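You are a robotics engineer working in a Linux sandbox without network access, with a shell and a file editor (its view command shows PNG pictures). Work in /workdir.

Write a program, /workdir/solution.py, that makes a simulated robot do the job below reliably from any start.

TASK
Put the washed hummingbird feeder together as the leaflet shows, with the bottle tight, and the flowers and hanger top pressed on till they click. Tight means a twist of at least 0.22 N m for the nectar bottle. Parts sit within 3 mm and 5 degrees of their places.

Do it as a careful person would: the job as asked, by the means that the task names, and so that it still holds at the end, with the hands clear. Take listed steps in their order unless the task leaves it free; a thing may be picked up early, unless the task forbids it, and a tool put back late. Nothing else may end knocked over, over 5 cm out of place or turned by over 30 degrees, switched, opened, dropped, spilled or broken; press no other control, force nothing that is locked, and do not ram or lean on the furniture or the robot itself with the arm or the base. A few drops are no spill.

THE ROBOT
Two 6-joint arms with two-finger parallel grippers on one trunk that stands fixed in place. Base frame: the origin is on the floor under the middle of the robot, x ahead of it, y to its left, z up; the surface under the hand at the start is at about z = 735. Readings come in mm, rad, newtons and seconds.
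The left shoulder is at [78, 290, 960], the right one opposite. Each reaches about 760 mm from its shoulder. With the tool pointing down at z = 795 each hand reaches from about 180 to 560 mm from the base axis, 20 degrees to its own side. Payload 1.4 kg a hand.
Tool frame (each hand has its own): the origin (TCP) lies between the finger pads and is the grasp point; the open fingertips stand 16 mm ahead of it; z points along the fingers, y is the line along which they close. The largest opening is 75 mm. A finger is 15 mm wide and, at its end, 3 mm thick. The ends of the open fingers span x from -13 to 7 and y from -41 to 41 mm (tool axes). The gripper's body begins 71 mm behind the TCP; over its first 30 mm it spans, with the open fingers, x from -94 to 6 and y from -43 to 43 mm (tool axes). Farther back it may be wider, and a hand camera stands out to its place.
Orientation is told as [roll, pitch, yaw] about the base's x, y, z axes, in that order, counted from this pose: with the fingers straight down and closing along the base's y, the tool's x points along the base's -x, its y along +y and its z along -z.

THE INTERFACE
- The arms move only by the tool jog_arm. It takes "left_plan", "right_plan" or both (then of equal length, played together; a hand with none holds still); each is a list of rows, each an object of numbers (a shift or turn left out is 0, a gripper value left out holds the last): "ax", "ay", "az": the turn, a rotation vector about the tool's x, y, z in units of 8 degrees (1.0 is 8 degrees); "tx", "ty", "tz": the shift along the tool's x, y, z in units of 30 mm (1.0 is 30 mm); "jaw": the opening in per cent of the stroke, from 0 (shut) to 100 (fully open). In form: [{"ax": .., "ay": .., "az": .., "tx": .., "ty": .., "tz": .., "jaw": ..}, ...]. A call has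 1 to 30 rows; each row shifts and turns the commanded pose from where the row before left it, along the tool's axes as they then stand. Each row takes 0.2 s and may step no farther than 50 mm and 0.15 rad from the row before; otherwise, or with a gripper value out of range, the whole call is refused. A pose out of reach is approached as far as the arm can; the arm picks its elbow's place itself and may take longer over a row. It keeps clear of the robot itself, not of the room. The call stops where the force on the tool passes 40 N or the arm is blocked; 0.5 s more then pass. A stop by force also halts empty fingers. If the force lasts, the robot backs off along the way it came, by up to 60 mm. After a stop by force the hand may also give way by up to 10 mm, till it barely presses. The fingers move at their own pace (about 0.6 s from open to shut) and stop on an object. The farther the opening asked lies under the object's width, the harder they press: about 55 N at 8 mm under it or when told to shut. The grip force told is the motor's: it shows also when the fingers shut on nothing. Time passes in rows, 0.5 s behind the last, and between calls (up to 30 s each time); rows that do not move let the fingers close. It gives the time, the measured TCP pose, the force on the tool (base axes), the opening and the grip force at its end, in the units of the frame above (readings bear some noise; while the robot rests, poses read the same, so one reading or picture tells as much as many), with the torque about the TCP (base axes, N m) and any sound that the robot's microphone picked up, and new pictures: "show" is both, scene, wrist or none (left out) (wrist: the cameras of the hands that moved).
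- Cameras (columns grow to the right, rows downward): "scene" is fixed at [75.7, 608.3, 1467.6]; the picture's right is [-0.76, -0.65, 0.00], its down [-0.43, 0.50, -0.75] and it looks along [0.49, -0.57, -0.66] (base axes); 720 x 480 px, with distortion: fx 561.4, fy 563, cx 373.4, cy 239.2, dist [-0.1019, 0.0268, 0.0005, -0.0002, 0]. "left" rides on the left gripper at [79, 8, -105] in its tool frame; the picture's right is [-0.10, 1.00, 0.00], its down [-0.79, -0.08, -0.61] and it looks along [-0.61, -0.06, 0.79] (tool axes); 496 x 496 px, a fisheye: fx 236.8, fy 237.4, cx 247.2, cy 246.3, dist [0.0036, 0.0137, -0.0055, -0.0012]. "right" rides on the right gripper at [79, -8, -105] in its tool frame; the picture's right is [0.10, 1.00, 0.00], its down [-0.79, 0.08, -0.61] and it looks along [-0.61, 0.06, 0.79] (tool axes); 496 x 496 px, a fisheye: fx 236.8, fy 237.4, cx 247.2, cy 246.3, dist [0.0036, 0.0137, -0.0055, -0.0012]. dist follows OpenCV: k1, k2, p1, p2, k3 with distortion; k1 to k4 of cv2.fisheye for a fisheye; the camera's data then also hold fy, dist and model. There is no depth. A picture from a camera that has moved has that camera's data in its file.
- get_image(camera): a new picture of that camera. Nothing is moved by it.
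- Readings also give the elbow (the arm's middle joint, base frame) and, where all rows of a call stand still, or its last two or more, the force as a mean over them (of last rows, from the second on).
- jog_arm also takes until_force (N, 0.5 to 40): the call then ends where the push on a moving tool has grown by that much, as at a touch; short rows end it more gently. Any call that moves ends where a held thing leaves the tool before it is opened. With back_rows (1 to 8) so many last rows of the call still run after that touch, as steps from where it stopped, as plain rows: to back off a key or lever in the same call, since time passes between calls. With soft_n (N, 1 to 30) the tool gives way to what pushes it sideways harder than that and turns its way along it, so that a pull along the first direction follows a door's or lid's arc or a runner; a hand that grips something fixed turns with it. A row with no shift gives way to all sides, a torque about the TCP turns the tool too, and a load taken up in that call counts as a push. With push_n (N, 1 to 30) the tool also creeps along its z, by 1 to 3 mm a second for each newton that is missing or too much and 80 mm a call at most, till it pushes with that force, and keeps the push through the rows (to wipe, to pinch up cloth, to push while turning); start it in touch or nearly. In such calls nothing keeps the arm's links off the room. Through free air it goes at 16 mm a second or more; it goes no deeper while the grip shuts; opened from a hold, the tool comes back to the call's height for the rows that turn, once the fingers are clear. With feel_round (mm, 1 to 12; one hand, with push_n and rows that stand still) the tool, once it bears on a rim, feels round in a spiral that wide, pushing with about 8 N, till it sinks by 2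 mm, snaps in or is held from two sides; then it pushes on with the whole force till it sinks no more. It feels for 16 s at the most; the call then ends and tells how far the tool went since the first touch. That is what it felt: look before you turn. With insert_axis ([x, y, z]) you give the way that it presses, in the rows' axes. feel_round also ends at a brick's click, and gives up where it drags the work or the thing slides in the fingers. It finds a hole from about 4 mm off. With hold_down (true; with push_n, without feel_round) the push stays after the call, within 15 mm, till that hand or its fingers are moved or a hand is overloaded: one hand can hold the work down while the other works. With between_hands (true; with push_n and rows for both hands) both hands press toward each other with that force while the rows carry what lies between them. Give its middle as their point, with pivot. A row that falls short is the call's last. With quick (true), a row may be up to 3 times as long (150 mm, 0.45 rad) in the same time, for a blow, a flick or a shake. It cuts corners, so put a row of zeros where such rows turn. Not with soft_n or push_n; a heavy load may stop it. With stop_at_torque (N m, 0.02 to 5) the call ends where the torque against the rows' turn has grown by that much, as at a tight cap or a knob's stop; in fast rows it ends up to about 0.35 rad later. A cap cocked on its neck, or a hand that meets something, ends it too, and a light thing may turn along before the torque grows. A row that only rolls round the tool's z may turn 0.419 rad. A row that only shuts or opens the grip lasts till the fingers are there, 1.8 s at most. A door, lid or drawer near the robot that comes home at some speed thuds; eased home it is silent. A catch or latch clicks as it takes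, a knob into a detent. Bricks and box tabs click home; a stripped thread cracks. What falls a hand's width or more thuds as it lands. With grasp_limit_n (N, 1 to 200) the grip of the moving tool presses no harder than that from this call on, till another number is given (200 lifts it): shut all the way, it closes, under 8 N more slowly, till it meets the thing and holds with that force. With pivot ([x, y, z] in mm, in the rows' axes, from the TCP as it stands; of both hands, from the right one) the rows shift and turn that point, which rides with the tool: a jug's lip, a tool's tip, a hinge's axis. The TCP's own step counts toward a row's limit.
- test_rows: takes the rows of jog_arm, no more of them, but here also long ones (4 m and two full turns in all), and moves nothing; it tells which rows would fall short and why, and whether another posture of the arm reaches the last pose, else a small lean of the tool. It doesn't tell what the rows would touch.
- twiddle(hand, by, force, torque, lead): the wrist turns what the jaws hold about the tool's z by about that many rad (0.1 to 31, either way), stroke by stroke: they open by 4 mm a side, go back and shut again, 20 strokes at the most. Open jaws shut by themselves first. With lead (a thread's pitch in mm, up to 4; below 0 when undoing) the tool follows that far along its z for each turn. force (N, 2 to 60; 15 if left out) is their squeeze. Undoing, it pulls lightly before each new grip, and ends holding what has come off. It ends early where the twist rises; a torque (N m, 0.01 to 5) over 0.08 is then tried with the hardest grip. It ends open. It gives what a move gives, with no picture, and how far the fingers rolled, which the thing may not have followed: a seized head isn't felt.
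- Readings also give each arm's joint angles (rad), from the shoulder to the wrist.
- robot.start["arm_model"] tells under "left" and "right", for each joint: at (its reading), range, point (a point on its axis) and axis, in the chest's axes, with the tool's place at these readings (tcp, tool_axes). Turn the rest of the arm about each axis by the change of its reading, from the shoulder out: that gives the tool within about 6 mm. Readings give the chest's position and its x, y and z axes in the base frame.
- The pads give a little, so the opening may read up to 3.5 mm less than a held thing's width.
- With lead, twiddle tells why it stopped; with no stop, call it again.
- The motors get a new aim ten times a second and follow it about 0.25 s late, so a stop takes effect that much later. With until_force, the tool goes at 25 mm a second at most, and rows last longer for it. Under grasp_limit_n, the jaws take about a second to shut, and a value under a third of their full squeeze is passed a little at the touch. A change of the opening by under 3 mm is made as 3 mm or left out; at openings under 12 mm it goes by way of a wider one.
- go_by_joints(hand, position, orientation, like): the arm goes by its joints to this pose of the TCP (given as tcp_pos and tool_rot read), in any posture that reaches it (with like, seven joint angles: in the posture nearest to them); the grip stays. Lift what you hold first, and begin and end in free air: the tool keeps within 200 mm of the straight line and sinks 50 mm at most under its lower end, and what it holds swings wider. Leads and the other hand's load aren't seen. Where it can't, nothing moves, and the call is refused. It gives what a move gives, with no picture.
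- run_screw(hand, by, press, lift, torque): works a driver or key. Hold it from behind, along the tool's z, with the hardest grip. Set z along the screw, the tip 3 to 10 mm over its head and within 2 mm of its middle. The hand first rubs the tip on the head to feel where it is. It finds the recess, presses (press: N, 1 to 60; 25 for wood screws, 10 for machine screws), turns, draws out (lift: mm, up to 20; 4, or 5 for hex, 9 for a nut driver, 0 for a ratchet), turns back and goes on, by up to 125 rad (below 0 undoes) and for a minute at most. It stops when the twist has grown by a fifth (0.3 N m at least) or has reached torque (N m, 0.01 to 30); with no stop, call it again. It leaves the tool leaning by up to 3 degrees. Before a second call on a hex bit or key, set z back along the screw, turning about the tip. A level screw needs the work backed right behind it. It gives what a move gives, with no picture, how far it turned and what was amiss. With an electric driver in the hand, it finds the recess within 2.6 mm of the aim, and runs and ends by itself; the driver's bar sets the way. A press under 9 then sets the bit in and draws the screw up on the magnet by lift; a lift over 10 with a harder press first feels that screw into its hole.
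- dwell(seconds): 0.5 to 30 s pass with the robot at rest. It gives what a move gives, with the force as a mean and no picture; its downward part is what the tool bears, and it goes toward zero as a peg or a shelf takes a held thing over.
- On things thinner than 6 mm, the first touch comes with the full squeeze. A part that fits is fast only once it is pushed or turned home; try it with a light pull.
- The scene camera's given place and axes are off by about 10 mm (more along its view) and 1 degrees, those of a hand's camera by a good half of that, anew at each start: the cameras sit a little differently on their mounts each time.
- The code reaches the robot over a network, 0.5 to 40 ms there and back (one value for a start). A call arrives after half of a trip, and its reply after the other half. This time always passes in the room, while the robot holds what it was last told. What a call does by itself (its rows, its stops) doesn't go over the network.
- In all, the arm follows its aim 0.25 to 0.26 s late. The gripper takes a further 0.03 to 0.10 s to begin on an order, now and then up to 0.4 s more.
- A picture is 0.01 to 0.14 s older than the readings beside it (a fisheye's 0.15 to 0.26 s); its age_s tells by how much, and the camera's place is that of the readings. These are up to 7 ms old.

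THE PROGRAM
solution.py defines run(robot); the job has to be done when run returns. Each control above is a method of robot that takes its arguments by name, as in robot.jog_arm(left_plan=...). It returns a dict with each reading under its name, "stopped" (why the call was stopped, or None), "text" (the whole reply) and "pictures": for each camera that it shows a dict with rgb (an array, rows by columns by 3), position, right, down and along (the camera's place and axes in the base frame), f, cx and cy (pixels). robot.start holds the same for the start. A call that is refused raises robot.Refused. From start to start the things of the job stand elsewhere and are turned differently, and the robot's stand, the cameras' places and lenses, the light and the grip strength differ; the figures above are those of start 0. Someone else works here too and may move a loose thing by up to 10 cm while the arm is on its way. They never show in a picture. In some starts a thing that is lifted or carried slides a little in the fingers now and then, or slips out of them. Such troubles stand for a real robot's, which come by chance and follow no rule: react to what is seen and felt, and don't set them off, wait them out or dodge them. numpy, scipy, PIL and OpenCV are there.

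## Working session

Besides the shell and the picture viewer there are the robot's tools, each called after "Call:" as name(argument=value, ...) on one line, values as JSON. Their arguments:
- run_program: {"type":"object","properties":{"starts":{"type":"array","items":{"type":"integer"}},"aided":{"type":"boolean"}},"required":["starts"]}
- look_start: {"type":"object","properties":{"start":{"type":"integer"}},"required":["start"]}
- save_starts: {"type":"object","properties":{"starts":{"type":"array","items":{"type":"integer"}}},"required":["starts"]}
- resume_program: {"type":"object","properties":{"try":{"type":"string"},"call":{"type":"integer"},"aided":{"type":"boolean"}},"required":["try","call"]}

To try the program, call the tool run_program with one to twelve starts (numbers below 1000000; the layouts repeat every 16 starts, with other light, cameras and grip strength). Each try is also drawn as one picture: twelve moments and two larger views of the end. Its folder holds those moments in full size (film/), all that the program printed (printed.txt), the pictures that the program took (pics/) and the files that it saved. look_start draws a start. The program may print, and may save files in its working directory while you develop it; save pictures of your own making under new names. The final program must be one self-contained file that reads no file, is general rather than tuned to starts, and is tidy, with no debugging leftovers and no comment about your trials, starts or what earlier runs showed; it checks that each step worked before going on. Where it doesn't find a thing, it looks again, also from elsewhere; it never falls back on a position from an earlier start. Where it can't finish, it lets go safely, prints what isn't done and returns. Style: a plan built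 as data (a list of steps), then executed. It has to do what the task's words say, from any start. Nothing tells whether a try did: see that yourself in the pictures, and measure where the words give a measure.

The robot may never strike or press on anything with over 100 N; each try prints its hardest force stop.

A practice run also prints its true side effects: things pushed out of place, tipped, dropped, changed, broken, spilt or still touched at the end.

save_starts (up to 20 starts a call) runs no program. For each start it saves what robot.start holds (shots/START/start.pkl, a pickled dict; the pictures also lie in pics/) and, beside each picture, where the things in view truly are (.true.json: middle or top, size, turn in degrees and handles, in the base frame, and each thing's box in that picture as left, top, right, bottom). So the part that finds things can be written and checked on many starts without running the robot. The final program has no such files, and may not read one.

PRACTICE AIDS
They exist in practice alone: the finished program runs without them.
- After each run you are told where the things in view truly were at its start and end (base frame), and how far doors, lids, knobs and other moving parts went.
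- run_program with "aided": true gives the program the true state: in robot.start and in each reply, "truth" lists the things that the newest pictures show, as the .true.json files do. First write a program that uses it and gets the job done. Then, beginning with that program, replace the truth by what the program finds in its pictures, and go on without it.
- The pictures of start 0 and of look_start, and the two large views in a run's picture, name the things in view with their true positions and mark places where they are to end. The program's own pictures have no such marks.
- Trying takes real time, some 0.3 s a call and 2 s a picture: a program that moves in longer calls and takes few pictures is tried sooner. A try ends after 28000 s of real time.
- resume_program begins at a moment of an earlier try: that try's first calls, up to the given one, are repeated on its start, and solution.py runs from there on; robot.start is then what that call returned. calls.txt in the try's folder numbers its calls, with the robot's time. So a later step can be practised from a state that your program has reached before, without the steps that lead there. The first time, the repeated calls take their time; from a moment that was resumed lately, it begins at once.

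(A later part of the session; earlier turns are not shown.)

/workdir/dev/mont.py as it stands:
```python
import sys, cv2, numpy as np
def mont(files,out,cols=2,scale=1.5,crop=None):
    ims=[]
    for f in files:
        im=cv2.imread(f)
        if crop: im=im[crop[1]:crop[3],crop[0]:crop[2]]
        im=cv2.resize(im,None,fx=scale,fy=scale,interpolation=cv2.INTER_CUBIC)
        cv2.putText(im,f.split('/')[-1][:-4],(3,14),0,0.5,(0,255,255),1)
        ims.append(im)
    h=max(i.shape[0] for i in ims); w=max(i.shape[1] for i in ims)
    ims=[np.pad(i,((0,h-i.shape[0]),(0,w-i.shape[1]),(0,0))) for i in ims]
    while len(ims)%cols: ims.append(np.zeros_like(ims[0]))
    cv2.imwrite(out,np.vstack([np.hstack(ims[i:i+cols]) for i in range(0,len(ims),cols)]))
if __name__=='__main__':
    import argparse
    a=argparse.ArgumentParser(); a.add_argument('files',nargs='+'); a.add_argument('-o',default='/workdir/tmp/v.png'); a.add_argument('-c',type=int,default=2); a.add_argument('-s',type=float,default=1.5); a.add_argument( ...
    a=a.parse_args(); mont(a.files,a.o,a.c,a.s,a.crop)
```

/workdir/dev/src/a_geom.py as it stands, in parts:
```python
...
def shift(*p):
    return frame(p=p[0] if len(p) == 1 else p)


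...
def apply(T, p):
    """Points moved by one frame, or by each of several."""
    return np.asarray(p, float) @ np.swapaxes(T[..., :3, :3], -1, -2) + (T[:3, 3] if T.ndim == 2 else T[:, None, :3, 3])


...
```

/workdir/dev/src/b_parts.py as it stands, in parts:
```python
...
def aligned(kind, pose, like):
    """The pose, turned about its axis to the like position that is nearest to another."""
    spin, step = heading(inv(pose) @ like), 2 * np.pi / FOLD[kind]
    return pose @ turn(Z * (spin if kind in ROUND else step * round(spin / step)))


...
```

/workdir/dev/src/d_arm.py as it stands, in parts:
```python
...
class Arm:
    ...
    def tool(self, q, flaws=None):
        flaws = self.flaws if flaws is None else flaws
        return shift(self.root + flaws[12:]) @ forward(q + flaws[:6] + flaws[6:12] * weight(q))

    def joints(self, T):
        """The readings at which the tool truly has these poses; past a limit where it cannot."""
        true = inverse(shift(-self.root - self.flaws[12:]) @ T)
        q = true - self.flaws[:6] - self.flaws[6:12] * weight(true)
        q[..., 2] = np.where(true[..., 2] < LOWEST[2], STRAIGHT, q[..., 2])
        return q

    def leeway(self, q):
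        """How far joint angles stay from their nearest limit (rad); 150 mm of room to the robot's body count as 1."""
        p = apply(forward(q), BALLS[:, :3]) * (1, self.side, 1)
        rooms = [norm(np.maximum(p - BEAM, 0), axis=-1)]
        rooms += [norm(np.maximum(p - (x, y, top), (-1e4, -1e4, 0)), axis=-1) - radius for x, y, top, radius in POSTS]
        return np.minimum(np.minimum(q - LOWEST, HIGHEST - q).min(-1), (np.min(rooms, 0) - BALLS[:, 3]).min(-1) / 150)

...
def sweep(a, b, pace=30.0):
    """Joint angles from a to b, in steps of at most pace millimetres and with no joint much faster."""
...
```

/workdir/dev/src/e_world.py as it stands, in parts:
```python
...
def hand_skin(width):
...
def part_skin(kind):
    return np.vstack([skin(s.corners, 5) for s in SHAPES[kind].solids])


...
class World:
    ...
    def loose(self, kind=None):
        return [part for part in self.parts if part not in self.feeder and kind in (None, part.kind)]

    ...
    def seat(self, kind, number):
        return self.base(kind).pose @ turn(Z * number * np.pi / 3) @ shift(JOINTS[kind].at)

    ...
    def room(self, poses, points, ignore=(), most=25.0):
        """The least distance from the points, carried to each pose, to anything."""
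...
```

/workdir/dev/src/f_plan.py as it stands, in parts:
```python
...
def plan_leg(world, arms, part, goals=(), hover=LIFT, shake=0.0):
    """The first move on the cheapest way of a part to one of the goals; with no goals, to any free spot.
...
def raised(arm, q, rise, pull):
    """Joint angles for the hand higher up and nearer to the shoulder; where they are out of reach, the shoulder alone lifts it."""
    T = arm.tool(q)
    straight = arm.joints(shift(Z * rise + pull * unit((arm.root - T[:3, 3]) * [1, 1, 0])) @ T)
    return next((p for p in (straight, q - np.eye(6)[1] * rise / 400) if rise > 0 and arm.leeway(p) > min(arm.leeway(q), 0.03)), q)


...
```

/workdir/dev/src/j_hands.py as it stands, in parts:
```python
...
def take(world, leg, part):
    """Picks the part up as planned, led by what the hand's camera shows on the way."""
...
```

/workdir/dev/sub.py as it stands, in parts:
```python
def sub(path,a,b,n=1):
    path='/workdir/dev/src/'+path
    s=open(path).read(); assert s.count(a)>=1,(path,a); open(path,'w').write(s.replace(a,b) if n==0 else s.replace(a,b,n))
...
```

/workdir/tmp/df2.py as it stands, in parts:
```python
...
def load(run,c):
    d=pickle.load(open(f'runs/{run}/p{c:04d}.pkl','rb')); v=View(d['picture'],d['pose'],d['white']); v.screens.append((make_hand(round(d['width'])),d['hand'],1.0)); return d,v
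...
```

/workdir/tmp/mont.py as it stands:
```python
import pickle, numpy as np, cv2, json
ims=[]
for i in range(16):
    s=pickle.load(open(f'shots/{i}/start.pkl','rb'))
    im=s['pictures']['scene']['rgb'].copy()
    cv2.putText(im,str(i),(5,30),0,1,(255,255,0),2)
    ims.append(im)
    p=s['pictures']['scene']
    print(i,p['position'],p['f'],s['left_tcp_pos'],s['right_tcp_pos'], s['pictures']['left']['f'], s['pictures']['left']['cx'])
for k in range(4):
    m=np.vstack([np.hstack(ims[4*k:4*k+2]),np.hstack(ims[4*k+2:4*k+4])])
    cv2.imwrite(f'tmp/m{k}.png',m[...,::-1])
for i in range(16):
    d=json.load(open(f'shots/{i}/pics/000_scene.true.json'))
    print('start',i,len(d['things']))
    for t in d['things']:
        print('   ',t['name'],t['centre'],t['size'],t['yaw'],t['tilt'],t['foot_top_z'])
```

```bash
cd /workdir && cat dev/src/j_hands.py
```

```text
from i_look import *  # dev
# ---------------------------------------------------------------------------
# Taking, setting down and fitting
# ---------------------------------------------------------------------------

SIDESTEP = np.array([0.012, 0, 0, 0, 0.025, 0.04])  # more than the friction holds back the joints that a hop does not move


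def opening(width):
    return min(width + SLACK, WIDEST)


def usable(world, arm, pose, width, ignore):
    """Whether the arm reaches the pose and the hand has room there."""
    return arm.leeway(arm.joints(pose)) > 0 and world.room(pose[None], hand_skin(round(width)), ignore)[0] > -0.5


def take(world, leg, part):
    """Picks the part up as planned, led by what the hand's camera shows on the way."""
    arm, planned = leg.arm, part.pose
    grip = inv(planned) @ leg.pick

    def pick():
        return aligned(part.kind, part.pose, planned) @ grip

    arm.jaws(opening(leg.width))
    go(world, arm, backed(leg.pick))
    if part is world.dish:
        see_feeder(world, arm.look(), part)
    elif not look_at(world, arm, part):
        raise Mishap(f"the {part.kind} is gone from its place")
    log("  found", gap(leg.pick, pick()))  # dev
    if norm(gap(leg.pick, pick()) * [1, 1, 1, 50, 50, 50]) > 15 or not usable(world, arm, pick(), opening(leg.width), [part]):
        raise Mishap(f"the {part.kind} lies otherwise than it seemed to")
    log("  raw", gap(part.pose, part.seen)[:3])  # dev
    if part is not world.dish:
        part.pose = shift(np.clip(gap(part.seen, part.pose)[:3] / 2, -1.5, 1.5)) @ part.seen
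    arm.glide(backed(pick(), 14), 7)
    arm.settle(backed(pick(), 14), 1.5, 3)
    arm.glide(pick(), 4)
    for _ in range(3):
        arm.settle(pick(), 1.0, 4)
        view = arm.look()
        if part is world.dish:
            see_feeder(world, view, part)
        else:
            follow_part(world, view, part, arm.pose)
        sketch(view, [(part.shape, part.pose)], "take")  # dev
        log("  at", gap(arm.pose, pick()))  # dev
        if norm(gap(arm.pose, pick())[:3]) < 2:
            break
    arm.in_hand = inv(arm.pose) @ part.pose
    arm.jaws(0)
    log("  width", arm.width, leg.width)  # dev
    if not -5 < arm.width - leg.width < 3:
        raise Mishap(f"the fingers missed the {part.kind}")
    arm.held = part
    lift(arm, 25)
    if part is not world.dish:
        view = arm.look()
        see_held(world, arm, view)
        sketch(view, [(part.shape, part.pose)], "held")  # dev


def lift(arm, height):
    """Raises the hand straight up, as far as it reaches."""
    path = arm.joints(line(arm.pose, shift(Z * height) @ arm.pose, 6))
    arm.follow(path[np.cumprod(arm.leeway(path) > -0.03) > 0])


def let_go(world, arm):
    """Opens the fingers and backs off."""
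    arm.held = None
    arm.jaws(opening(arm.width))
    path = arm.joints(line(arm.pose, backed(arm.pose, 35), 7))
    arm.follow(path[np.cumprod(arm.leeway(path) > -0.03) > 0])


def set_down(world, arm, pose):
    """Sets the held part down at the pose."""
    part, carried = arm.held, world.carried(arm.held)
    go(world, arm, shift(Z * 20) @ pose @ inv(arm.in_hand))
    view = arm.look()
    if part is world.dish:
        world.put(part, arm.pose @ arm.in_hand)
        see_feeder(world, view, part)
        arm.in_hand = inv(arm.pose) @ part.pose
    else:
        see_held(world, arm, view)
    take_stock(world, view, held=part)
    pose = aligned(part.kind, pose, part.pose)
    if world.room(pose[None], part_skin(part.kind), carried)[0] < -1.5 or not usable(world, arm, pose @ inv(arm.in_hand), arm.width, carried):
        raise Mishap(f"there is no room to set the {part.kind} down")
    arm.settle(shift(Z * 12) @ pose @ inv(arm.in_hand), 1.5, 3)
    arm.glide(shift(Z * -3) @ pose @ inv(arm.in_hand), 3)
    world.put(part, pose)
    let_go(world, arm)
    if part is world.dish:
        see_feeder(world, arm.look(), part)
    else:
        look_at(world, arm, part)


def stand_off(world, arm, seat, view=None):
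    """Looks at the held part and its seat together; gives the seat, turned as the part is."""
    part, view = arm.held, view or arm.look()
    part.pose = arm.pose @ arm.in_hand
    see_feeder(world, view, world.base(part.kind))
    see_held(world, arm, view)
    sketch(view, [(part.shape, part.pose), (world.base(part.kind).shape, world.base(part.kind).pose, (0, 255, 255))], "fit")  # dev
    return aligned(part.kind, world.seat(*seat), part.pose), view


def hop(arm, move, height):
    """Shifts the command by a move while lifted. Each joint comes in from the same side, and so rests as it did before."""
    start = arm.tool(arm.aim)
    goal = move @ start
    top = max(start[2, 3], goal[2, 3]) + height
    over = [shift(Z * (top - T[2, 3])) @ T for T in (start, goal)]
    up, down = arm.joints(line(start, over[0], 8)), arm.joints(line(over[1], goal, 3))
    above = arm.joints(over[1])
    arm.command(np.vstack([up, sweep(up[-1], above + SIDESTEP), above + SIDESTEP, above, above, down]))


def is_caught(world, arm, seat):
    """Whether the bottle's nut has taken the thread: a light pull then does not lift it off the post."""
    rest, start = arm.aim, arm.tool(arm.aim)
    arm.command(arm.joints(line(start, shift(Z * 26) @ start, 5)))
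    goal, _ = stand_off(world, arm, seat)
    log("  pulled", gap(goal, arm.held.pose), arm.force)  # dev
    caught = gap(goal, arm.held.pose)[2] < JOINTS["bottle"].ledge + 3
    arm.command(sweep(arm.aim, rest, 4))
    return caught


def press(arm, point, force):
    """Presses the point of the tool down, up to the force or a click, and eases off again; tells whether it clicked."""
    rest, clicks = arm.aim, arm.clicks
    with suppress(Mishap):
        for _ in range(14):
            arm.command([arm.aim + arm.lead(-3 * Z, point) * k / 2 for k in (1, 2)])
            log("    press", arm.force, arm.pose[:3, 3])  # dev
            if arm.clicks > clicks or arm.force[2] > force:
                break
        arm.command(sweep(arm.aim, rest))
    return arm.clicks > clicks


def lower(world, arm, seat, goal):
    """Slides the held part down its peg."""
    part = arm.held
    for _ in range(4):
        miss = gap(part.pose, goal)
        miss[2] -= 3
        miss[3:] *= norm(miss[3:]) > rad(0.7 if part.kind == "cover" else 2)
        arm.glide(nudge(part.pose, miss) @ inv(arm.in_hand), 3)
        goal, _ = stand_off(world, arm, seat)
        log("  lower", gap(goal, part.pose), arm.force)  # dev
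        if gap(goal, part.pose)[2] < 2.5:
            break
    press(arm, part.middle, 2)


def goes_home(world, arm, seat, goal):
    """After a try at the peg: takes the held part home if it has gone on, and tells whether it has."""
    part, joint = arm.held, JOINTS[seat[0]]
    off = gap(goal, part.pose)
    if norm(off[:2]) > 4:
        return False
    if part.kind == "bottle":
        return is_caught(world, arm, seat)
    if off[2] > joint.ledge - 3:
        return False
    if joint.clicks:
        return press(arm, part.middle, 24)
    lower(world, arm, seat, goal)
    return True


def next_spot(missed):
    """Where, from its seeming place, the peg most likely is, after tries at these spots have missed it."""
    spots = np.mgrid[-14:15, -14:15].reshape(2, -1).T * 0.25
    odds = (1 + (spots ** 2).sum(1) / 4) ** -3
    for spot in missed:
        odds *= 1 - 0.85 * np.exp(-((spots - spot) ** 2).sum(1) / 0.8)
    return spots[(np.exp(-((spots[:, None] - spots) ** 2).sum(2)) @ odds).argmax()]


def line_up(world, arm, seat, hover):
    """Brings the held part to rest so high over its seat."""
    part = arm.held
    for round_ in range(5):
        goal, _ = stand_off(world, arm, seat)
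        log("  enter", round_, 0, gap(goal, part.pose), arm.force)  # dev
        if round_ == 0 and not usable(world, arm, goal @ inv(arm.in_hand), arm.width, [part]):
            raise Mishap(f"the {part.kind} cannot be fitted with this grip")
        miss = gap(part.pose, shift(Z * hover) @ goal)
        miss[3:] *= norm(miss[3:]) > rad(0.7 if part.kind == "cover" else 2.5) or round_ == 0
        if round_ == 4 or (round_ > 0 and norm(miss * [1, 1, 0.4, 25, 25, 25]) < 1.2):
            return miss
        hop(arm, nudge(part.pose, miss) @ inv(part.pose), 12)


def fit_on(world, arm, seat, pose):
    """Puts the held part on its seat, trying spot after spot till it sinks over the peg; pose is where it was planned to sit."""
    part, ledge = arm.held, JOINTS[seat[0]].ledge
    hover, depth = ledge + 4 + 6 * (part.kind == "cover"), ledge - 10
    go(world, arm, shift(Z * (ledge + 18)) @ pose @ inv(arm.in_hand))
    miss = line_up(world, arm, seat, hover) + np.r_[0, 0, depth - hover, 0, 0, 0]
    missed, aim = [], np.zeros(2)
    for _ in range(20):
        hop(arm, nudge(part.pose, miss) @ inv(part.pose), 12 + (hover - depth) * bool(missed))
        goal, view = stand_off(world, arm, seat)
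        log("  enter", 10 + len(missed), 1, gap(goal, part.pose), arm.force)  # dev
        landed = arm.aim
        if goes_home(world, arm, seat, goal):
            break
        if arm.aim is not landed:
            goal, view = stand_off(world, arm, seat)
        # It rests on the peg, and so its distance from the camera is known.
        along, excess = sight_line(view, part)[:, 2], gap(goal, part.pose)[2] - ledge
        if abs(excess) < 7 and (abs(excess) > 1.2 or not missed):
            part.pose = shift(-excess * along / along[2]) @ part.pose
            arm.in_hand = inv(arm.pose) @ part.pose
        miss = gap(part.pose, goal)
        missed.append(-miss[:2])
        chance = (missed[-1] - aim) * 0.35 * (norm(missed[-1] - aim) < 1.8 and len(missed) > 1)  # of the miss, this much will not repeat
        aim = next_spot(missed)
        miss[:3] = *(miss[:2] + aim + chance), 0
        miss[3:] *= norm(miss[3:]) > rad(0.7 if part.kind == "cover" else 2.5)
    else:
        raise Mishap(f"the {part.kind} does not go on")
    part.pose = shift(Z * THREAD * (part.kind == "bottle")) @ aligned(part.kind, world.seat(*seat), part.pose)
    world.mounted[seat] = part
    let_go(world, arm)
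    check_seat(world, arm, seat)


def check_seat(world, arm, seat):
    part, view = world.mounted[seat], arm.look()
    see_feeder(world, view, world.base(part.kind))
    follow_part(world, view, part, arm.pose)
    sketch(view, [(p.shape, p.pose) for p in world.feeder], "check")  # dev
    miss = gap(aligned(part.kind, world.seat(*seat), part.pose), part.pose)
    log("  seated", seat, miss)  # dev
    if part.kind in ("perch", "cover") and (norm(miss[:3]) > 2.2 or norm(miss[3:]) > rad(4)):
        del world.mounted[seat]
        raise Mishap(f"the {part.kind} does not sit right")


# ---------------------------------------------------------------------------
# Screwing the bottle down
# ---------------------------------------------------------------------------

STROKE = 105  # degrees
TIGHT = 0.29  # N m as read: the twist asked for, the wrist's friction and a margin


def plan_stroke(world):
    """The arm and its grip, from the bottle's foot, for the easiest stroke."""
    foot = shift(world.mounted["bottle", 0].pose[:3, 3])
    options, poses, found = grips("bottle"), foot @ frame(about(2, rad(np.arange(0, -360, -15)))), []
    lean = np.degrees(np.arccos(-options.poses[:, 2, 2]))
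    for arm in world.arms:
        cost = effort(world, arm, "bottle", poses, [world.mounted["bottle", 0]])
        cost = np.mean([np.roll(cost, -k, 0) for k in range(STROKE // 15 + 1)], axis=0) + options.costs + 0.04 * lean
        n, g = np.unravel_index(cost.argmin(), cost.shape)
        found.append((cost[n, g], arm, inv(foot) @ poses[n] @ options.poses[g]))
    cost, arm, grip = min(found, key=lambda option: option[0])
    log("stroke", arm.name, cost, grip[:3, 3], angle(grip[:3, 2], -Z))  # dev
    if cost == np.inf:
        raise Mishap("the bottle cannot be turned where it stands")
    return arm, grip


def twist(arm, foot, grip, step, force):
    """Grips the bottle, bears down on it and turns it through a stroke; tells whether it came up tight on the way."""
    arm.settle(foot @ grip, 1.2, 4)
    arm.jaws(0)
    if not 48 < arm.width < 60:
        raise Mishap("the fingers missed the bottle")
    idle, felt = arm.aim - arm.q, [0, 0]
    for _ in range(int(np.ceil(force / 4))):
        arm.command([arm.aim + arm.lead(-Z * force / np.ceil(force / 4), foot[:3, 3])])
    calm, pressed = arm.twist(foot[:3, 3]), arm.pose
    for turned in np.arange(step, STROKE + 1, step):
        goal = foot @ turn(-Z * rad(turned)) @ inv(foot) @ pressed
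        goal[2, 3] = arm.pose[2, 3] - PITCH * step / 360
        arm.glide(goal)
        felt.append(arm.twist(foot[:3, 3]) - calm / 2)
        log("    twist", turned, gap(goal, arm.pose), arm.force, arm.moment * 1000, felt[-1])  # dev
        tight = min(felt[-3:]) > TIGHT or felt[-1] > 2 * TIGHT
        if tight:
            break
    for _ in range(2):
        arm.command(sweep(arm.aim, arm.q + idle))
    arm.jaws(WIDEST)
    return tight


def tighten(world):
    """Runs the bottle down stroke by stroke. Once the dish turns along, it bears down so that the mat holds the dish."""
    bottle = world.mounted["bottle", 0]
    arm, grip = plan_stroke(world)
    arm.jaws(WIDEST)
    go(world, arm, backed(shift(bottle.pose[:3, 3]) @ grip, 45))
    see_feeder(world, arm.look(), world.dish)
    arm.glide(shift(bottle.pose[:3, 3]) @ grip, 6)
    down = False
    for _ in range(16):
        foot, before = shift(bottle.pose[:3, 3]), world.dish.pose
        tight = twist(arm, foot, grip, *((5, 26) if down else (STROKE / 5, 3)))
        turned = heading(arm.pose @ inv(grip))
        arm.follow(arm.joints(foot @ frame(about(2, np.linspace(turned, 0, 2 + int(abs(turned) / 0.12)))) @ grip))
        view = arm.look()
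        see_feeder(world, view, world.dish, spun=True)
        screen(view, world, bottle)
        fit = best_fit([view], bottle.shape, bottle.pose, spread((0.3, 0.3, 1.5), 0.3), 3)
        rise = gap(world.seat("bottle", 0), fit.pose)[2]
        bottle.pose = shift(Z * rise) @ world.seat("bottle", 0)
        sketch(view, [(p.shape, p.pose) for p in world.feeder], "screw")  # dev
        log("  stroked", tight, rise, fit.score, gap(before, world.dish.pose))  # dev
        world.tight = tight and down and rise < 2.5
        down = down or tight or abs(heading(inv(before) @ world.dish.pose)) > rad(6) or rise < 0.5
        if world.tight or norm(gap(world.site, world.dish.pose)[:2]) > 40:
            break
    let_go(world, arm)
```

```bash
cd /workdir && cat dev/src/k_job.py dev/devlog.py dev/lg.sh dev/sub.py tmp/dry.py tmp/truthworld.py
```

```text
from j_hands import *  # dev
# ---------------------------------------------------------------------------
# The job
# ---------------------------------------------------------------------------


def burdens(world, part):
    """The loose parts that lie over a part."""
    raised = apply(shift(np.outer((8, 16, 24, 32), Z)) @ part.pose, part_skin(part.kind)).reshape(-1, 3)
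    return [other for other in world.loose() if other is not part and other.shape.distance(apply(inv(other.pose), raised)).min() < 1.5]


def move(world, part, goals=(), seats=(), hover=LIFT, first=True):
    """Takes a part one leg on its way, or else what lies over it; tells whether there was a way."""
    if first and any(move(world, other, first=False) for other in burdens(world, part)):
        return True
    leg = plan_leg(world, world.arms, part, goals, hover, world.shake)
    if leg:
        log("leg", part.kind, part.middle, part.tilt, leg.arm.name, leg.cost, leg.goal, leg.put[:3, 3], angle(leg.pick[:3, 2], -Z), angle(leg.put[:3, 2], -Z))  # dev
        pose = leg.put @ inv(leg.pick) @ part.pose
        take(world, leg, part)
        if seats and leg.goal is not None:
            fit_on(world, leg.arm, seats[leg.goal], pose)
        else:
            set_down(world, leg.arm, pose)
    return bool(leg)


def in_the_way(world, place):
    """The loose parts that the feeder needs the room of, if it stands at the place."""
    return [part for part in world.loose() if norm((apply(part.pose, part.shape.corners) - place)[:, :2], axis=1).min() < SITE_RADIUS]


def choose_site(world):
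    """A place between the arms, at the mat's near edge, with few parts in the way."""
    sites = [world.mat @ shift(72 - MAT_HALF[0], y, 0) for y in np.arange(-200, 201, 5)]
    middle = np.mean([arm.root + arm.flaws[12:] for arm in world.arms], axis=0)
    return min(sites, key=lambda T: len(in_the_way(world, T[:3, 3])) + ((T[1, 3] - middle[1]) / 45) ** 2)


def handy_pegs(world, dish):
    """The free pegs that point toward the robot, if the dish had this pose."""
    return [k for k in world.free_seats("perch") if (dish @ turn(Z * k * np.pi / 3))[0, 0] < -0.4]


def dish_is_ready(world):
    there = norm(gap(world.dish.pose, world.site)[:3]) < 30
    return not world.free_seats("perch") or (there and handy_pegs(world, world.dish.pose))


def set_dish(world):
    """Stands the dish at the site, with free pegs toward the robot."""
    for part in in_the_way(world, world.site[:3, 3]):
        if move(world, part):
            return
    goals = [world.site @ turn(Z * rad(30 + 60 * k)) for k in range(6)]
    most = max(len(handy_pegs(world, goal)) for goal in goals)
    if not move(world, world.dish, [goal for goal in goals if len(handy_pegs(world, goal)) == most]):
        raise Mishap("the dish cannot be taken")


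def install(world, kind):
    """Brings one part of the kind onto the feeder, or nearer to that."""
    if not world.loose(kind):
        seek(world, [kind])
    for part in in_the_way(world, world.dish.pose[:3, 3]):
        if part.kind != kind and move(world, part):
            return
    numbers = handy_pegs(world, world.dish.pose) if kind == "perch" else world.free_seats(kind)
    seats = [(kind, number) for number in numbers]
    for part in sorted(world.loose(kind), key=lambda part: norm(part.middle - world.dish.middle)):
        if move(world, part, [world.seat(*seat) for seat in seats], seats, JOINTS[kind].ledge + 24):
            return
    raise Mishap(f"no {kind} can be taken")


def recover(world):
    """Has both hands empty and clear of the parts."""
    for arm in world.arms:
        if arm.held and arm.width > 5:
            lift(arm, 40)
            set_down(world, arm, resting_place(world, arm))
        elif arm.held or world.room(arm.pose[None], hand_skin(round(arm.width)))[0] < 8:
            world.forget(arm.held)
            let_go(world, arm)


def get_to_know(world):
    """Calibrates the arms on the dish where it first stands, and takes stock of the table."""
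    world.floor = UNSEEN
    for arm in world.arms:
        arm.rounds = []
        go(world, arm, home(arm))
    find_dish(world.arms[0].robot, world)
    for arm in world.arms:
        calibrate(world, arm)
    survey(world)
    world.site = choose_site(world)
    world.surveyed = True


def fine_tune(world):
    """Calibrates an arm again, in the low postures in which it is to work."""
    calibrate(world, min((arm for arm in world.arms if len(arm.rounds) < 2), key=is_home))


Step = namedtuple("Step", "name done act tries")


def fitting(name, kind, tries):
    return Step(name, lambda world: not world.free_seats(kind), lambda world: install(world, kind), tries)


PLAN = [
    Step("find the parts", lambda world: world.surveyed, get_to_know, 4),
    Step("set the dish ready", dish_is_ready, set_dish, 20),
    Step("tune the arms to the work", lambda world: all(len(arm.rounds) > 1 for arm in world.arms), fine_tune, 6),
    fitting("put the six perches on their pegs", "perch", 40),
    fitting("put the cover on the dish", "cover", 12),
    fitting("click the six flowers onto the cover", "flower", 50),
    fitting("set the bottle on the post", "bottle", 15),
    Step("screw the bottle tight", lambda world: world.tight, tighten, 30),
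    fitting("click the hanger top onto the bottle", "hanger", 15),
]


def execute(world):
    """Always works on the first step that is not done, until none is left or one has used up its tries."""
    left = {step.name: step.tries for step in PLAN}
    while step := next((step for step in PLAN if not step.done(world)), None):
        if not left[step.name]:
            break
        left[step.name] -= 1
        checkpoint(world, step.name)  # dev
        try:
            recover(world)
            step.act(world)
            world.shake = 0.0
        except Mishap as mishap:
            print(f"{step.name}: {mishap}")
            log("MISHAP", mishap)  # dev
            world.shake += 0.4


def run(robot):
    world = World([Arm(robot, name) for name in ("left", "right")])
    for arm in world.arms:
        find_mount(arm, robot.start["pictures"][arm.name])
    execute(world)
    for arm in world.arms:
        go(world, arm, home(arm))
    for step in PLAN:
        if not step.done(world):
            print("Not done:", step.name)
"""Logging for development only."""
import numpy as np, pickle, os, time
np.set_printoptions(linewidth=250,suppress=True,precision=1)
S=dict(calls=0,pics=0,t=0,verbose=False,truth={},file=None,sk=0,quiet=False)
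def fmt(a):
    if isinstance(a,(float,np.floating)): return f'{a:.2f}'
    if isinstance(a,np.ndarray):
        if a.shape==(6,) : return str(np.r_[a[:3],np.degrees(a[3:])].round(1)) if abs(a[3:]).max()<3.2 and S.get('gap',True) else str(a.round(2))
        return str(a.round(1))
    return str(a)
def log(*a):
    line=f"[{S['calls']}] "+' '.join(map(fmt,a))
    if S['file'] is None:
        if not S['quiet']: print(line)
    else: S['file'].write(line+'\n'); S['file'].flush()
def extra(r): return {k:v for k,v in r.items() if not k.startswith(('left_','right_','chest','left joints','right joints')) and k not in('text','t','stopped','pictures','truth','arm_model','stops so far')}
def trace(arm,rows,options,r):
    h=arm.name
    if S['verbose'] or r['stopped'] or extra(r):
        log(f"    t={r['t']} {h} n={len(rows)} {options} p={arm.pose[:3,3].round(1)} F={r[h+'_ft_force']} M={r[h+'_moment']} w={r[h+'_width']} stop={r['stopped']} {extra(r)}")
def keep(name,thing):
    if S['file'] is not None: pickle.dump(thing,open(name+'.pkl','wb'))
def sketch(view,items,label=''):
    if S['file'] is None: return
    import dbg, cv2
    im=dbg.draw(view,items,size=(500,500),label=f"{S['calls']} "+label,pad=40); cv2.imwrite(f"v{S['calls']:04d}_{S['sk']%10}.jpg",im); S['sk']+=1
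class Spy:
    """Counts calls and notes the truth."""
    def __init__(self,robot,first=0):
        self.__dict__.update(robot=robot,start=robot.start,Refused=robot.Refused); S['file']=open('log.txt','w'); S['calls']=first
    def __getattr__(self,name):
        f=getattr(self.robot,name)
        def call(**k):
            r=f(**k); S['calls']+=1; S['t']=r.get('t')
            if r.get('pictures') and 'truth' in r: S['truth']=r['truth']
            return r
        return call
def keep_view(arm,picture,view):
    if S['file'] is not None: pickle.dump(dict(picture=picture,pose=view.pose,white=arm.white,hand=arm.pose,width=arm.width,arm=arm.name,truth=S['truth']),open(f"p{S['calls']:04d}.pkl",'wb'))
def checkpoint(world,name):
    """Saves the world so that a run can be resumed at this call."""
    log('==== STEP',name,'t',S['t'],'cpu',round(time.process_time()),'wall',round(time.time()-S.setdefault('t0',time.time())))
    if S['file'] is None: return
    robots=[a.robot for a in world.arms]
    for a in world.arms: a.robot=None
    pickle.dump(world,open(f"w{S['calls']:04d}.pkl",'wb'))
    for a,r in zip(world.arms,robots): a.robot=r
    if S.get("stop") and S["stop"](world,name): raise Stop
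def restore(robot,run,call):
    world=pickle.load(open(f'/workdir/runs/{run}/w{call:04d}.pkl','rb')); spy=Spy(robot,call)
    for a in world.arms: a.robot=spy; a.read(robot.start)
    return world
class Stop(Exception): pass
def upgrade(world):
    """old checkpoints"""
    world.surveyed=True
    for a in world.arms: a.adrift=True
    return world
#!/bin/bash
# lg.sh RUN FROM TO [pattern to drop]
awk -F'[][]' -v a=$2 -v b=$3 '$2>=a && $2<=b' /workdir/runs/$1/log.txt | grep -v "${4:-guess\|  fine}" | sed 's/  */ /g; s/\[ /[/g' | cut -c1-${5:-150}
def sub(path,a,b,n=1):
    path='/workdir/dev/src/'+path
    s=open(path).read(); assert s.count(a)>=1,(path,a); open(path,'w').write(s.replace(a,b) if n==0 else s.replace(a,b,n))
def between(path,a,b,new):
    """replace from the start of a up to (not including) b"""
    path='/workdir/dev/src/'+path
    s=open(path).read(); i=s.index(a); j=len(s) if b is None else s.index(b,i+1); open(path,'w').write(s[:i]+new+s[j:])
import sys; sys.path.insert(0,'/workdir/tmp')
from truthworld import *
import k_job
devlog.S['quiet']=True
out=[]
def take_(w,leg,part): leg.arm.held=part; out.append(f"{part.kind[0]}{part.tilt:.0f}{leg.arm.name[0].upper()}{leg.cost:.1f}{'*' if leg.goal is not None else ''}")
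def fit_(w,arm,seat,pose): arm.held.pose=pose; w.mounted[seat]=arm.held; arm.held=None
def set_(w,arm,pose):
    p=arm.held; arm.held=None; w.put(p,pose)
    if p.kind!='dish':
        tilt=p.tilt; rest=min(DROPS[p.kind],key=lambda d:abs(abs(d[1])-tilt))[2]
        if abs(abs(rest)-tilt)>1:
            m=p.middle; R=rot(unit(np.cross(Z,pose[:3,2]))*rad(abs(rest)-tilt))@pose[:3,:3]
            T=frame(R,m-R@p.shape.middle); T[2,3]+=w.ground(m)-apply(T,p.shape.corners)[:,2].min(); p.pose=T
k_job.take,k_job.fit_on,k_job.set_down=take_,fit_,set_
for s in map(int,sys.argv[1:]):
    w,arms=make(s); w.site=choose_site(w); out.clear(); t0=time.time()
    for a in arms: a.rounds=[0,0]
    for p in w.loose():
        if p.kind in('hanger','perch','cover') and 0<p.tilt<80:  # tilt direction unknown: away from the mat
            m=p.middle; l=apply(inv(w.mat),m)[:2]; k=np.argmax(abs(l)-MAT_HALF); d=np.eye(3)[k]*np.sign(l[k])
            R=rot(np.cross(Z,d)*rad(p.tilt))@about(2,heading(p.pose)); p.pose=frame(R,m-R@p.shape.middle); p.pose=bedded(w,p,m+Z*100)
    for n in range(70):
        step=next((st for st in PLAN if not st.done(w)),None)
        if not step: break
        if 'screw' in step.name:
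            arm,g=plan_stroke(w); w.tight=True; continue
        try: step.act(w)
        except Mishap as m:
            out.append(f'!{m}')
            kind=str(m).split()[1]
            if kind not in JOINTS: break
            for p in w.loose(kind): out.append(str(p.middle.round())); seat=(kind,w.free_seats(kind)[0]); p.pose=w.seat(*seat); w.mounted[seat]=p
    print(s,round(w.site[1,3]),len(out),'legs',round(time.time()-t0),'s:',' '.join(out),flush=True)
import sys; sys.path[:0]=['/workdir/dev/src','/workdir/dev']
from k_job import *
import pickle,dbg,time,devlog,json,glob
def truth(s):
    T={}
    for f in glob.glob(f'/workdir/shots/{s}/pics/*.true.json'):
        d=json.load(open(f))
        for t in (d if isinstance(d,list) else d.get('things',d)): T[tuple(t['centre'])]=t
    return list(T.values())
def make(s):
    class R: start=pickle.load(open(f'/workdir/shots/{s}/start.pkl','rb'))
    arms=[Arm(R,h) for h in ('left','right')]
    T=truth(s); w=World(arms); w.floor=TABLE_TOP; w.dish.pose=dbg.truepose([t for t in T if t['name']=='nectar dish'][0])
    def bad(y):
        w.mat=shift(570,y,747); n=0
        for t in T:
            if t['name'] in('perch','feeding flower') and t['tilt'] in(0,180): n+=(w.ground(np.array(t['centre']))==747)!=(t['centre'][2]>750)
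        return n+abs(y-w.dish.pose[1,3])/500
    w.mat=shift(570,min((-60,-10,40,90,140),key=bad),747)
    for t in T:
        if t['name'] in dbg.KIND and t['name']!='nectar dish':
            p=Part(dbg.KIND[t['name']],dbg.truepose(t)); w.parts.append(p)
    return w,arms
if __name__=='__main__':
    devlog.S['quiet']=True
    for s in range(16):
        w,arms=make(s); out=[]
        t0=time.time(); w.floor=UNSEEN
        for a in arms:
            T=vantages(w,a,8); out.append((len(T),norm((T@a.mount)[:,:3,3]-w.dish.middle,axis=1).round().astype(int).tolist(),np.ptp(a.joints(T),axis=0).round(1).tolist()))
        print(s,w.mat[:2,3],w.dish.pose[:2,3],out,round(time.time()-t0,1))
```

```bash
cd /workdir && cat tmp/r1.py; dev/lg.sh 040_start0 1185 1300 | cut -c1-170 | head -70; ls runs | tail -15
```

```text
import sys; sys.path[:0]=['/workdir/dev/src','/workdir/dev']
from k_job import *
import pickle
run,a,b=sys.argv[1:4]
w2=pickle.load(open(f'runs/{run}/w{int(b):04d}.pkl','rb'))
arm=[x for x in w2.arms if x.held][0]; part=arm.held
for n in w2.free_seats('flower'):
  best=None
  for T in spins('flower',w2.seat('flower',n)):
    T=aligned('flower',T,T); G=shift(Z*26)@T@inv(arm.in_hand)
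    c=strain(arm,G[None])[0]
    r=w2.room((T@inv(arm.in_hand))[None],hand_skin(42),[part])[0]
    if r>1.2 and (best is None or c<best[0]): best=(c,G)
  if best is None: continue
  G=best[1]
  try: route(w2,arm,G); print(n,'ok')
  except Mishap:
    print(n,'fail',arm.pose[:3,3],G[:3,3],arm.q,arm.joints(G))
    pts=np.vstack([hand_skin(27),apply(arm.in_hand,part_skin('flower'))])
    print(w2.room(np.array([arm.pose,G]),pts,[part]))
    path=sweep(arm.q,arm.joints(G)); print(w2.room(arm.tool(path),pts,[part]))
[1185] twist 15 [0.3 -0.6 -0.1 -0. -0.1 -0.3] [0.2 -1. 24.7] [20. 220. 430.] 0.47
[1190] feeder 0.47 2407 [-0.2 -0.5 0.2 -0. -0. -10.1]
[1190] stroked True -0.32 0.48 [-0.3 -0.6 -0.1 -0. -0. -10.3]
[1192] ==== STEP click the hanger top onto the bottle t 2079.50 cpu 4 wall 44
[1192] leg hanger [588.4 -257.8 779. ] 0.23 right 0.79 0 [459.6 -17. 927.6] 20.12 19.91
[1195] seen hanger [597.5 -264.1 767.7] 0.41 0.62 was -inf
[1195] found [7.9 -6.5 -10.3 -0.5 0.4 0. ]
[1195] raw [1.2 0.1 -0.9]
[1201] follow hanger 0.67 0.71 171 [-0.2 0.1 -0.6 -0.2 0.8 -11.3]
[1201] at [-1.1 0.1 0. 0. 0.8 -0.2]
[1202] width 54.60 55
[1204] follow hanger 0.58 0.61 155 [0.2 0.2 0.2 -0. 0.3 -0.5]
[1205] MISHAP there is no clear way
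[1205] ==== STEP click the hanger top onto the bottle t 2101.50 cpu 10 wall 61
[1208] follow hanger 0.41 0.41 157 [0. 0.1 0. -2. -0.8 -5.3]
[1214] seen hanger [323. -242.8 757.8] 0.50 0.50 was -inf
[1214] leg hanger [323.5 -242.6 756.4] 0.50 right 2.27 0 [459.9 -16.8 930.4] 20.44 19.91
[1217] seen hanger [324.7 -242.1 755.5] 0.56 0.41 was -inf
[1217] found [0.5 -0.9 0.3 0. -0.2 -0. ]
[1217] raw [0.7 1.4 -1.2]
[1220] follow hanger 0.43 0.44 187 [-0.9 0.9 0.6 -0.5 0.3 3.9]
[1220] at [-0.5 0.4 0.9 -0.6 0. 0. ]
[1221] width 53.90 55
[1223] follow hanger 0.49 0.50 167 [0.1 0.2 0.4 0.1 0.5 -0.9]
[1225] feeder 0.45 2410 [-0.4 1.2 0.3 -0.1 -0. 0.4]
[1225] follow hanger 0.56 0.56 172 [-0.2 0.1 -0.2 0.5 0.4 -11.2]
[1225] enter 0 0 [-2.6 -1.1 30.9 0.8 0.7 -0. ] [-0.5 -0.6 -0.2]
[1227] feeder 0.45 2409 [1.6 -1. 0.2 0.2 -0.1 -0.3]
[1227] follow hanger 0.64 0.65 170 [0. -0.1 -0.1 -0.7 -0.1 -2.9]
[1227] enter 1 0 [0.3 0.9 11.9 -1.2 -0.2 0. ] [0.5 0.1 -0.8]
[1229] feeder 0.48 2415 [-0. 0.2 -0.3 -0.1 -0.1 0. ]
[1229] follow hanger 0.66 0.66 170 [0. -0. -0. -0.1 -0. -0. ]
[1229] enter 2 0 [0.3 -0.5 16.4 -1.2 -0.4 0. ] [0.6 0.6 0.7]
[1231] feeder 0.45 2393 [0.1 0.6 0.3 0.1 -0. -0.1]
[1231] follow hanger 0.64 0.64 170 [0. 0. 0. -0. -0.1 -0.6]
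[1231] enter 10 1 [-0.3 -0.3 2.5 -1. -0.7 0. ] [1.3 -0.2 0.1]
[1232] press [-1.4 -0.9 1.3] [459.4 -17.5 930.2]
[1233] press [-1.9 -1.5 3.5] [459.2 -17.7 929.4]
[1234] press [-0.8 -0.2 6.1] [458.5 -17. 928.7]
[1235] press [0.9 0.6 11.3] [458.8 -17.4 928. ]
[1236] press [-0.8 -0.7 11.6] [458.2 -17.5 926.9]
[1237] press [-0.7 -0.2 15.5] [457.8 -17.1 926.4]
[1238] press [-1.3 -0.9 18.5] [456.5 -17.2 925.4]
[1239] t=2164.6 right n=2 {} p=[456.8 -18.1 923.7] F=[-0.6, -0.7, 19.2] M=[0.23, -0.07, 0.08] w=53.8 stop=None {'heard': 'snap'}
[1239] press [-0.6 -0.7 19.2] [456.8 -18.1 923.7]
[1243] feeder 0.51 2491 [-0.7 1. 0.4 0.1 -0.3 0.2]
[1243] follow hanger 0.60 0.61 182 [-0.1 0.4 0.3 0.1 0. 1.9]
[1243] seated ('hanger', 0) [-0.1 0.4 0.3 0.1 0. -0. ]
033_start3
034_start0
034_start1
034_start2
034_start3
035_start0
035_start1
035_start2
035_start3
036_start0
036_start5
037_start2
038_start2
039_start2
040_start0
```

```bash
cd /workdir && (timeout 560 python tmp/dry.py 0 1 2 3 > tmp/dryA.txt 2>&1 &) ; timeout 560 python tmp/dry.py 4 5 6 7 > tmp/dryB.txt 2>&1; cat tmp/dryA.txt tmp/dryB.txt
```

```text
Traceback (most recent call last):
  File "/workdir/tmp/dry.py", line 28, in <module>
    try: step.act(w)
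         ~~~~~~~~^^^
  File "/workdir/dev/src/k_job.py", line 93, in get_to_know
    go(world, arm, home(arm))
    ~~^^^^^^^^^^^^^^^^^^^^^^^
  File "/workdir/dev/src/f_plan.py", line 242, in go
    each.anchor()
    ~~~~~~~~~~~^^
  File "/workdir/dev/src/d_arm.py", line 159, in anchor
    with suppress(self.robot.Refused):
                  ^^^^^^^^^^^^^^^^^^
AttributeError: type object 'R' has no attribute 'Refused'
Traceback (most recent call last):
  File "/workdir/tmp/dry.py", line 28, in <module>
    try: step.act(w)
         ~~~~~~~~^^^
  File "/workdir/dev/src/k_job.py", line 93, in get_to_know
    go(world, arm, home(arm))
    ~~^^^^^^^^^^^^^^^^^^^^^^^
  File "/workdir/dev/src/f_plan.py", line 242, in go
    each.anchor()
    ~~~~~~~~~~~^^
  File "/workdir/dev/src/d_arm.py", line 159, in anchor
    with suppress(self.robot.Refused):
                  ^^^^^^^^^^^^^^^^^^
AttributeError: type object 'R' has no attribute 'Refused'
```

```bash
cd /workdir && sed -i 's/w,arms=make(s); w.site=choose_site(w)/w,arms=make(s); w.surveyed=True; w.site=choose_site(w)/' tmp/dry.py && (python tmp/dry.py 0 1 2 3 8 9 10 11 > tmp/dryA.txt 2>&1 &) ; (python tmp/dry.py 4 5 6 7 12 13 14 15 > tmp/dryB.txt 2>&1 &) ; cat > tmp/r2.py <<'E'
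import sys; sys.path[:0]=['/workdir/dev/src','/workdir/dev']
from k_job import *
import pickle
w=pickle.load(open('runs/040_start0/w1205.pkl','rb')); w0=pickle.load(open('runs/040_start0/w1192.pkl','rb'))
arm=[x for x in w.arms if x.held][0]; part=arm.held
a0=w0.arms
leg=plan_leg(w0,a0,w0.loose('hanger')[0],[w0.seat('hanger',0)],JOINTS['hanger'].ledge+24)
pose=leg.put@inv(leg.pick)@w0.loose('hanger')[0].pose
G=shift(Z*(11.8+18))@pose@inv(arm.in_hand)
print(arm.q,arm.leeway(arm.q),arm.joints(G).round(2).tolist(),arm.leeway(arm.joints(G)),G[:3,3],leg.put[:3,3])
pts=np.vstack([hand_skin(55),apply(arm.in_hand,part_skin('hanger'))])
print(w.room(np.array([arm.pose,G]),pts,[part]))
ends=np.array([arm.q,arm.joints(G)])
for rise,pull in ((0, 0), (30, 0), (30, 20), (70, 10), (70, 50), (130, 30), (130, 90), (190, 120)):
    first,last=[raised(arm,q,rise,pull) for q in ends]
    path=np.vstack([sweep(ends[0],first,18),sweep(first,last),sweep(last,ends[1],18)])
    print(rise,pull,arm.tool(first)[:3,3],arm.tool(last)[:3,3],w.room(arm.tool(path),pts,[part]).min(),arm.leeway(path).min())
print(arm.tool(ends)[:,:3,3])
E
python tmp/r2.py
```

```text
[ 0.1  1.1  1.   0.7  0.  -0. ] 0.6181505956662223 [0.6, 1.15, 0.24, 2.11, 0.01, 3.06] -1.012829062817652 [466.8 -11.6 957.2] [459.6 -17.  927.6]
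[23.4 18. ]
0 0 [ 601.1 -261.6  787.7] [422.9 -43.3 931.9] -21.095136720555605 -1.012829062817652
30 0 [ 601.1 -261.6  817.7] [422.9 -43.3 931.9] -17.241934779057715 -1.012829062817652
30 20 [ 581.1 -263.   817.7] [422.9 -43.3 931.9] -16.88468002381876 -1.012829062817652
70 10 [ 591.1 -262.3  857.7] [422.9 -43.3 931.9] -9.022069749454658 -1.012829062817652
70 50 [ 551.2 -265.1  857.7] [422.9 -43.3 931.9] -7.174653891914659 -1.012829062817652
130 30 [ 571.2 -263.7  917.7] [422.9 -43.3 931.9] 2.252298751229276 -1.012829062817652
130 90 [ 511.3 -268.   917.7] [422.9 -43.3 931.9] 4.27849266141277 -1.012829062817652
190 120 [ 481.4 -270.1  977.7] [422.9 -43.3 931.9] 6.8022034278525325 -1.012829062817652
[[ 601.1 -261.6  787.7]
 [ 422.9  -43.3  931.9]]
```

```bash
cd /workdir && python - <<'E'
import sys; sys.path.insert(0,'dev')
from sub import *
sub('k_job.py','''        pose = leg.put @ inv(leg.pick) @ part.pose
        take(world, leg, part)
''','''        pose = leg.put @ inv(leg.pick) @ part.pose
        take(world, leg, part)
        pose = aligned(part.kind, pose, leg.put @ leg.arm.in_hand)
''')
E
ls shots/4/pics; python dev/mont.py shots/4/pics/*scene.png shots/7/pics/*scene.png shots/12/pics/*scene.png shots/13/pics/*scene.png shots/15/pics/*scene.png  -c 2 -s 1; sleep 200; cat tmp/dryA.txt tmp/dryB.txt
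```

```text
000_left.json
000_left.png
000_left.true.json
000_right.json
000_right.png
000_right.true.json
000_scene.json
000_scene.png
000_scene.true.json
0 15 19 legs 56 s: d0R1.4* p0R1.0* p0L5.3 p0L1.1* d0L0.6* p0L1.1* p0L2.3* d0L0.6* p0L2.0* p20L1.6* c0L1.3* f0R0.6* f0R0.9* f0R0.7* f0R1.3* f0R1.5* f0R1.6* b0R1.3* h0R2.2*
1 -15 20 legs 56 s: d0L1.4* p0L0.9* p0L5.8 p0R1.1* d0R0.6* p0L2.2* p0L0.9* d0R0.6* p0L1.0* p0L2.1* c0L1.3* f0R0.7* f0R0.5* f0R0.5* f0R1.3* f0R1.3* f180R6.8 f65L1.8* b0R1.4* h0R2.1*
2 0 21 legs 50 s: f0R0.5 d0L1.3* p0L1.2* p0L2.2* d0L0.8* p22L1.1* p0L2.1* d0L0.8* p0L1.1* p20L5.1 p0R1.0* c0L1.3* f0L0.5* f7R1.2* f0R0.7* f0R1.3* f0R1.3* f0R1.5* b90R6.0 b90L2.0* h24R1.9*
3 -10 21 legs 56 s: p0L1.0 p0L0.9 d0R1.1* p0L1.0* p0L2.3* d0R0.7* p0L2.1* p0L2.8* d0R0.7* p0L1.8* p0L2.0* c0L1.3* f0R1.0* f0R0.5* f0R0.7* f0R1.2* f0R1.3* f180R6.8 f65L1.6* b89R2.2* h15R3.3*
4 0 21 legs 57 s: p20L0.7 f0R0.5 d0L1.4* p0L2.1* p0L2.8* d0L0.8* p0L1.1* p0L6.6* d0L0.8* p0L1.1* p0L2.1* c0L1.3* f0R0.5* f0R0.5* f0R0.7* f0R1.3* f0R1.3* !no flower can be taken [ 752. -182.  743.] b90R2.0* h0R2.2*
5 25 21 legs 55 s: p0R0.7 d0L1.2* p0L2.1* p0L2.2* d0L0.4* p0L1.2* p0R0.8* d0L0.4* p0L2.1* d0L0.4* p0L4.8 p0R0.8* c0L1.3* f0R0.9* f0R0.7* f0R1.0* f0R1.4* f0R1.5* f0R1.7* b90R4.9* h18R3.2*
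6 0 23 legs 67 s: p0L0.7 d0L1.4* p0L1.0* p0L2.7* d0L0.8* p0L1.0* p0L2.2* d0L0.8* p0L2.1* p0L6.4 p0L1.0* c0L1.3* f0R0.7* f0R0.5* f180R6.8 f65L1.7* f0R0.6* f180R6.7 f65L1.7* f0R1.5* b90R6.5 b90L2.0* h0R3.0*
7 0 21 legs 46 s: f0R0.4 d0R1.3* p20L1.9* p0L2.3* d0L0.8* p0L1.1* p0L2.3* d0L0.8* p0L2.1* p20L2.1* c6L1.6* f0R0.5* f0R0.5* f0R0.7* f0R2.3* !no flower can be taken [ 779. -284.  743.] [ 544. -380.  746.] b90R6.0 b90L2.0* h0R2.2*
```

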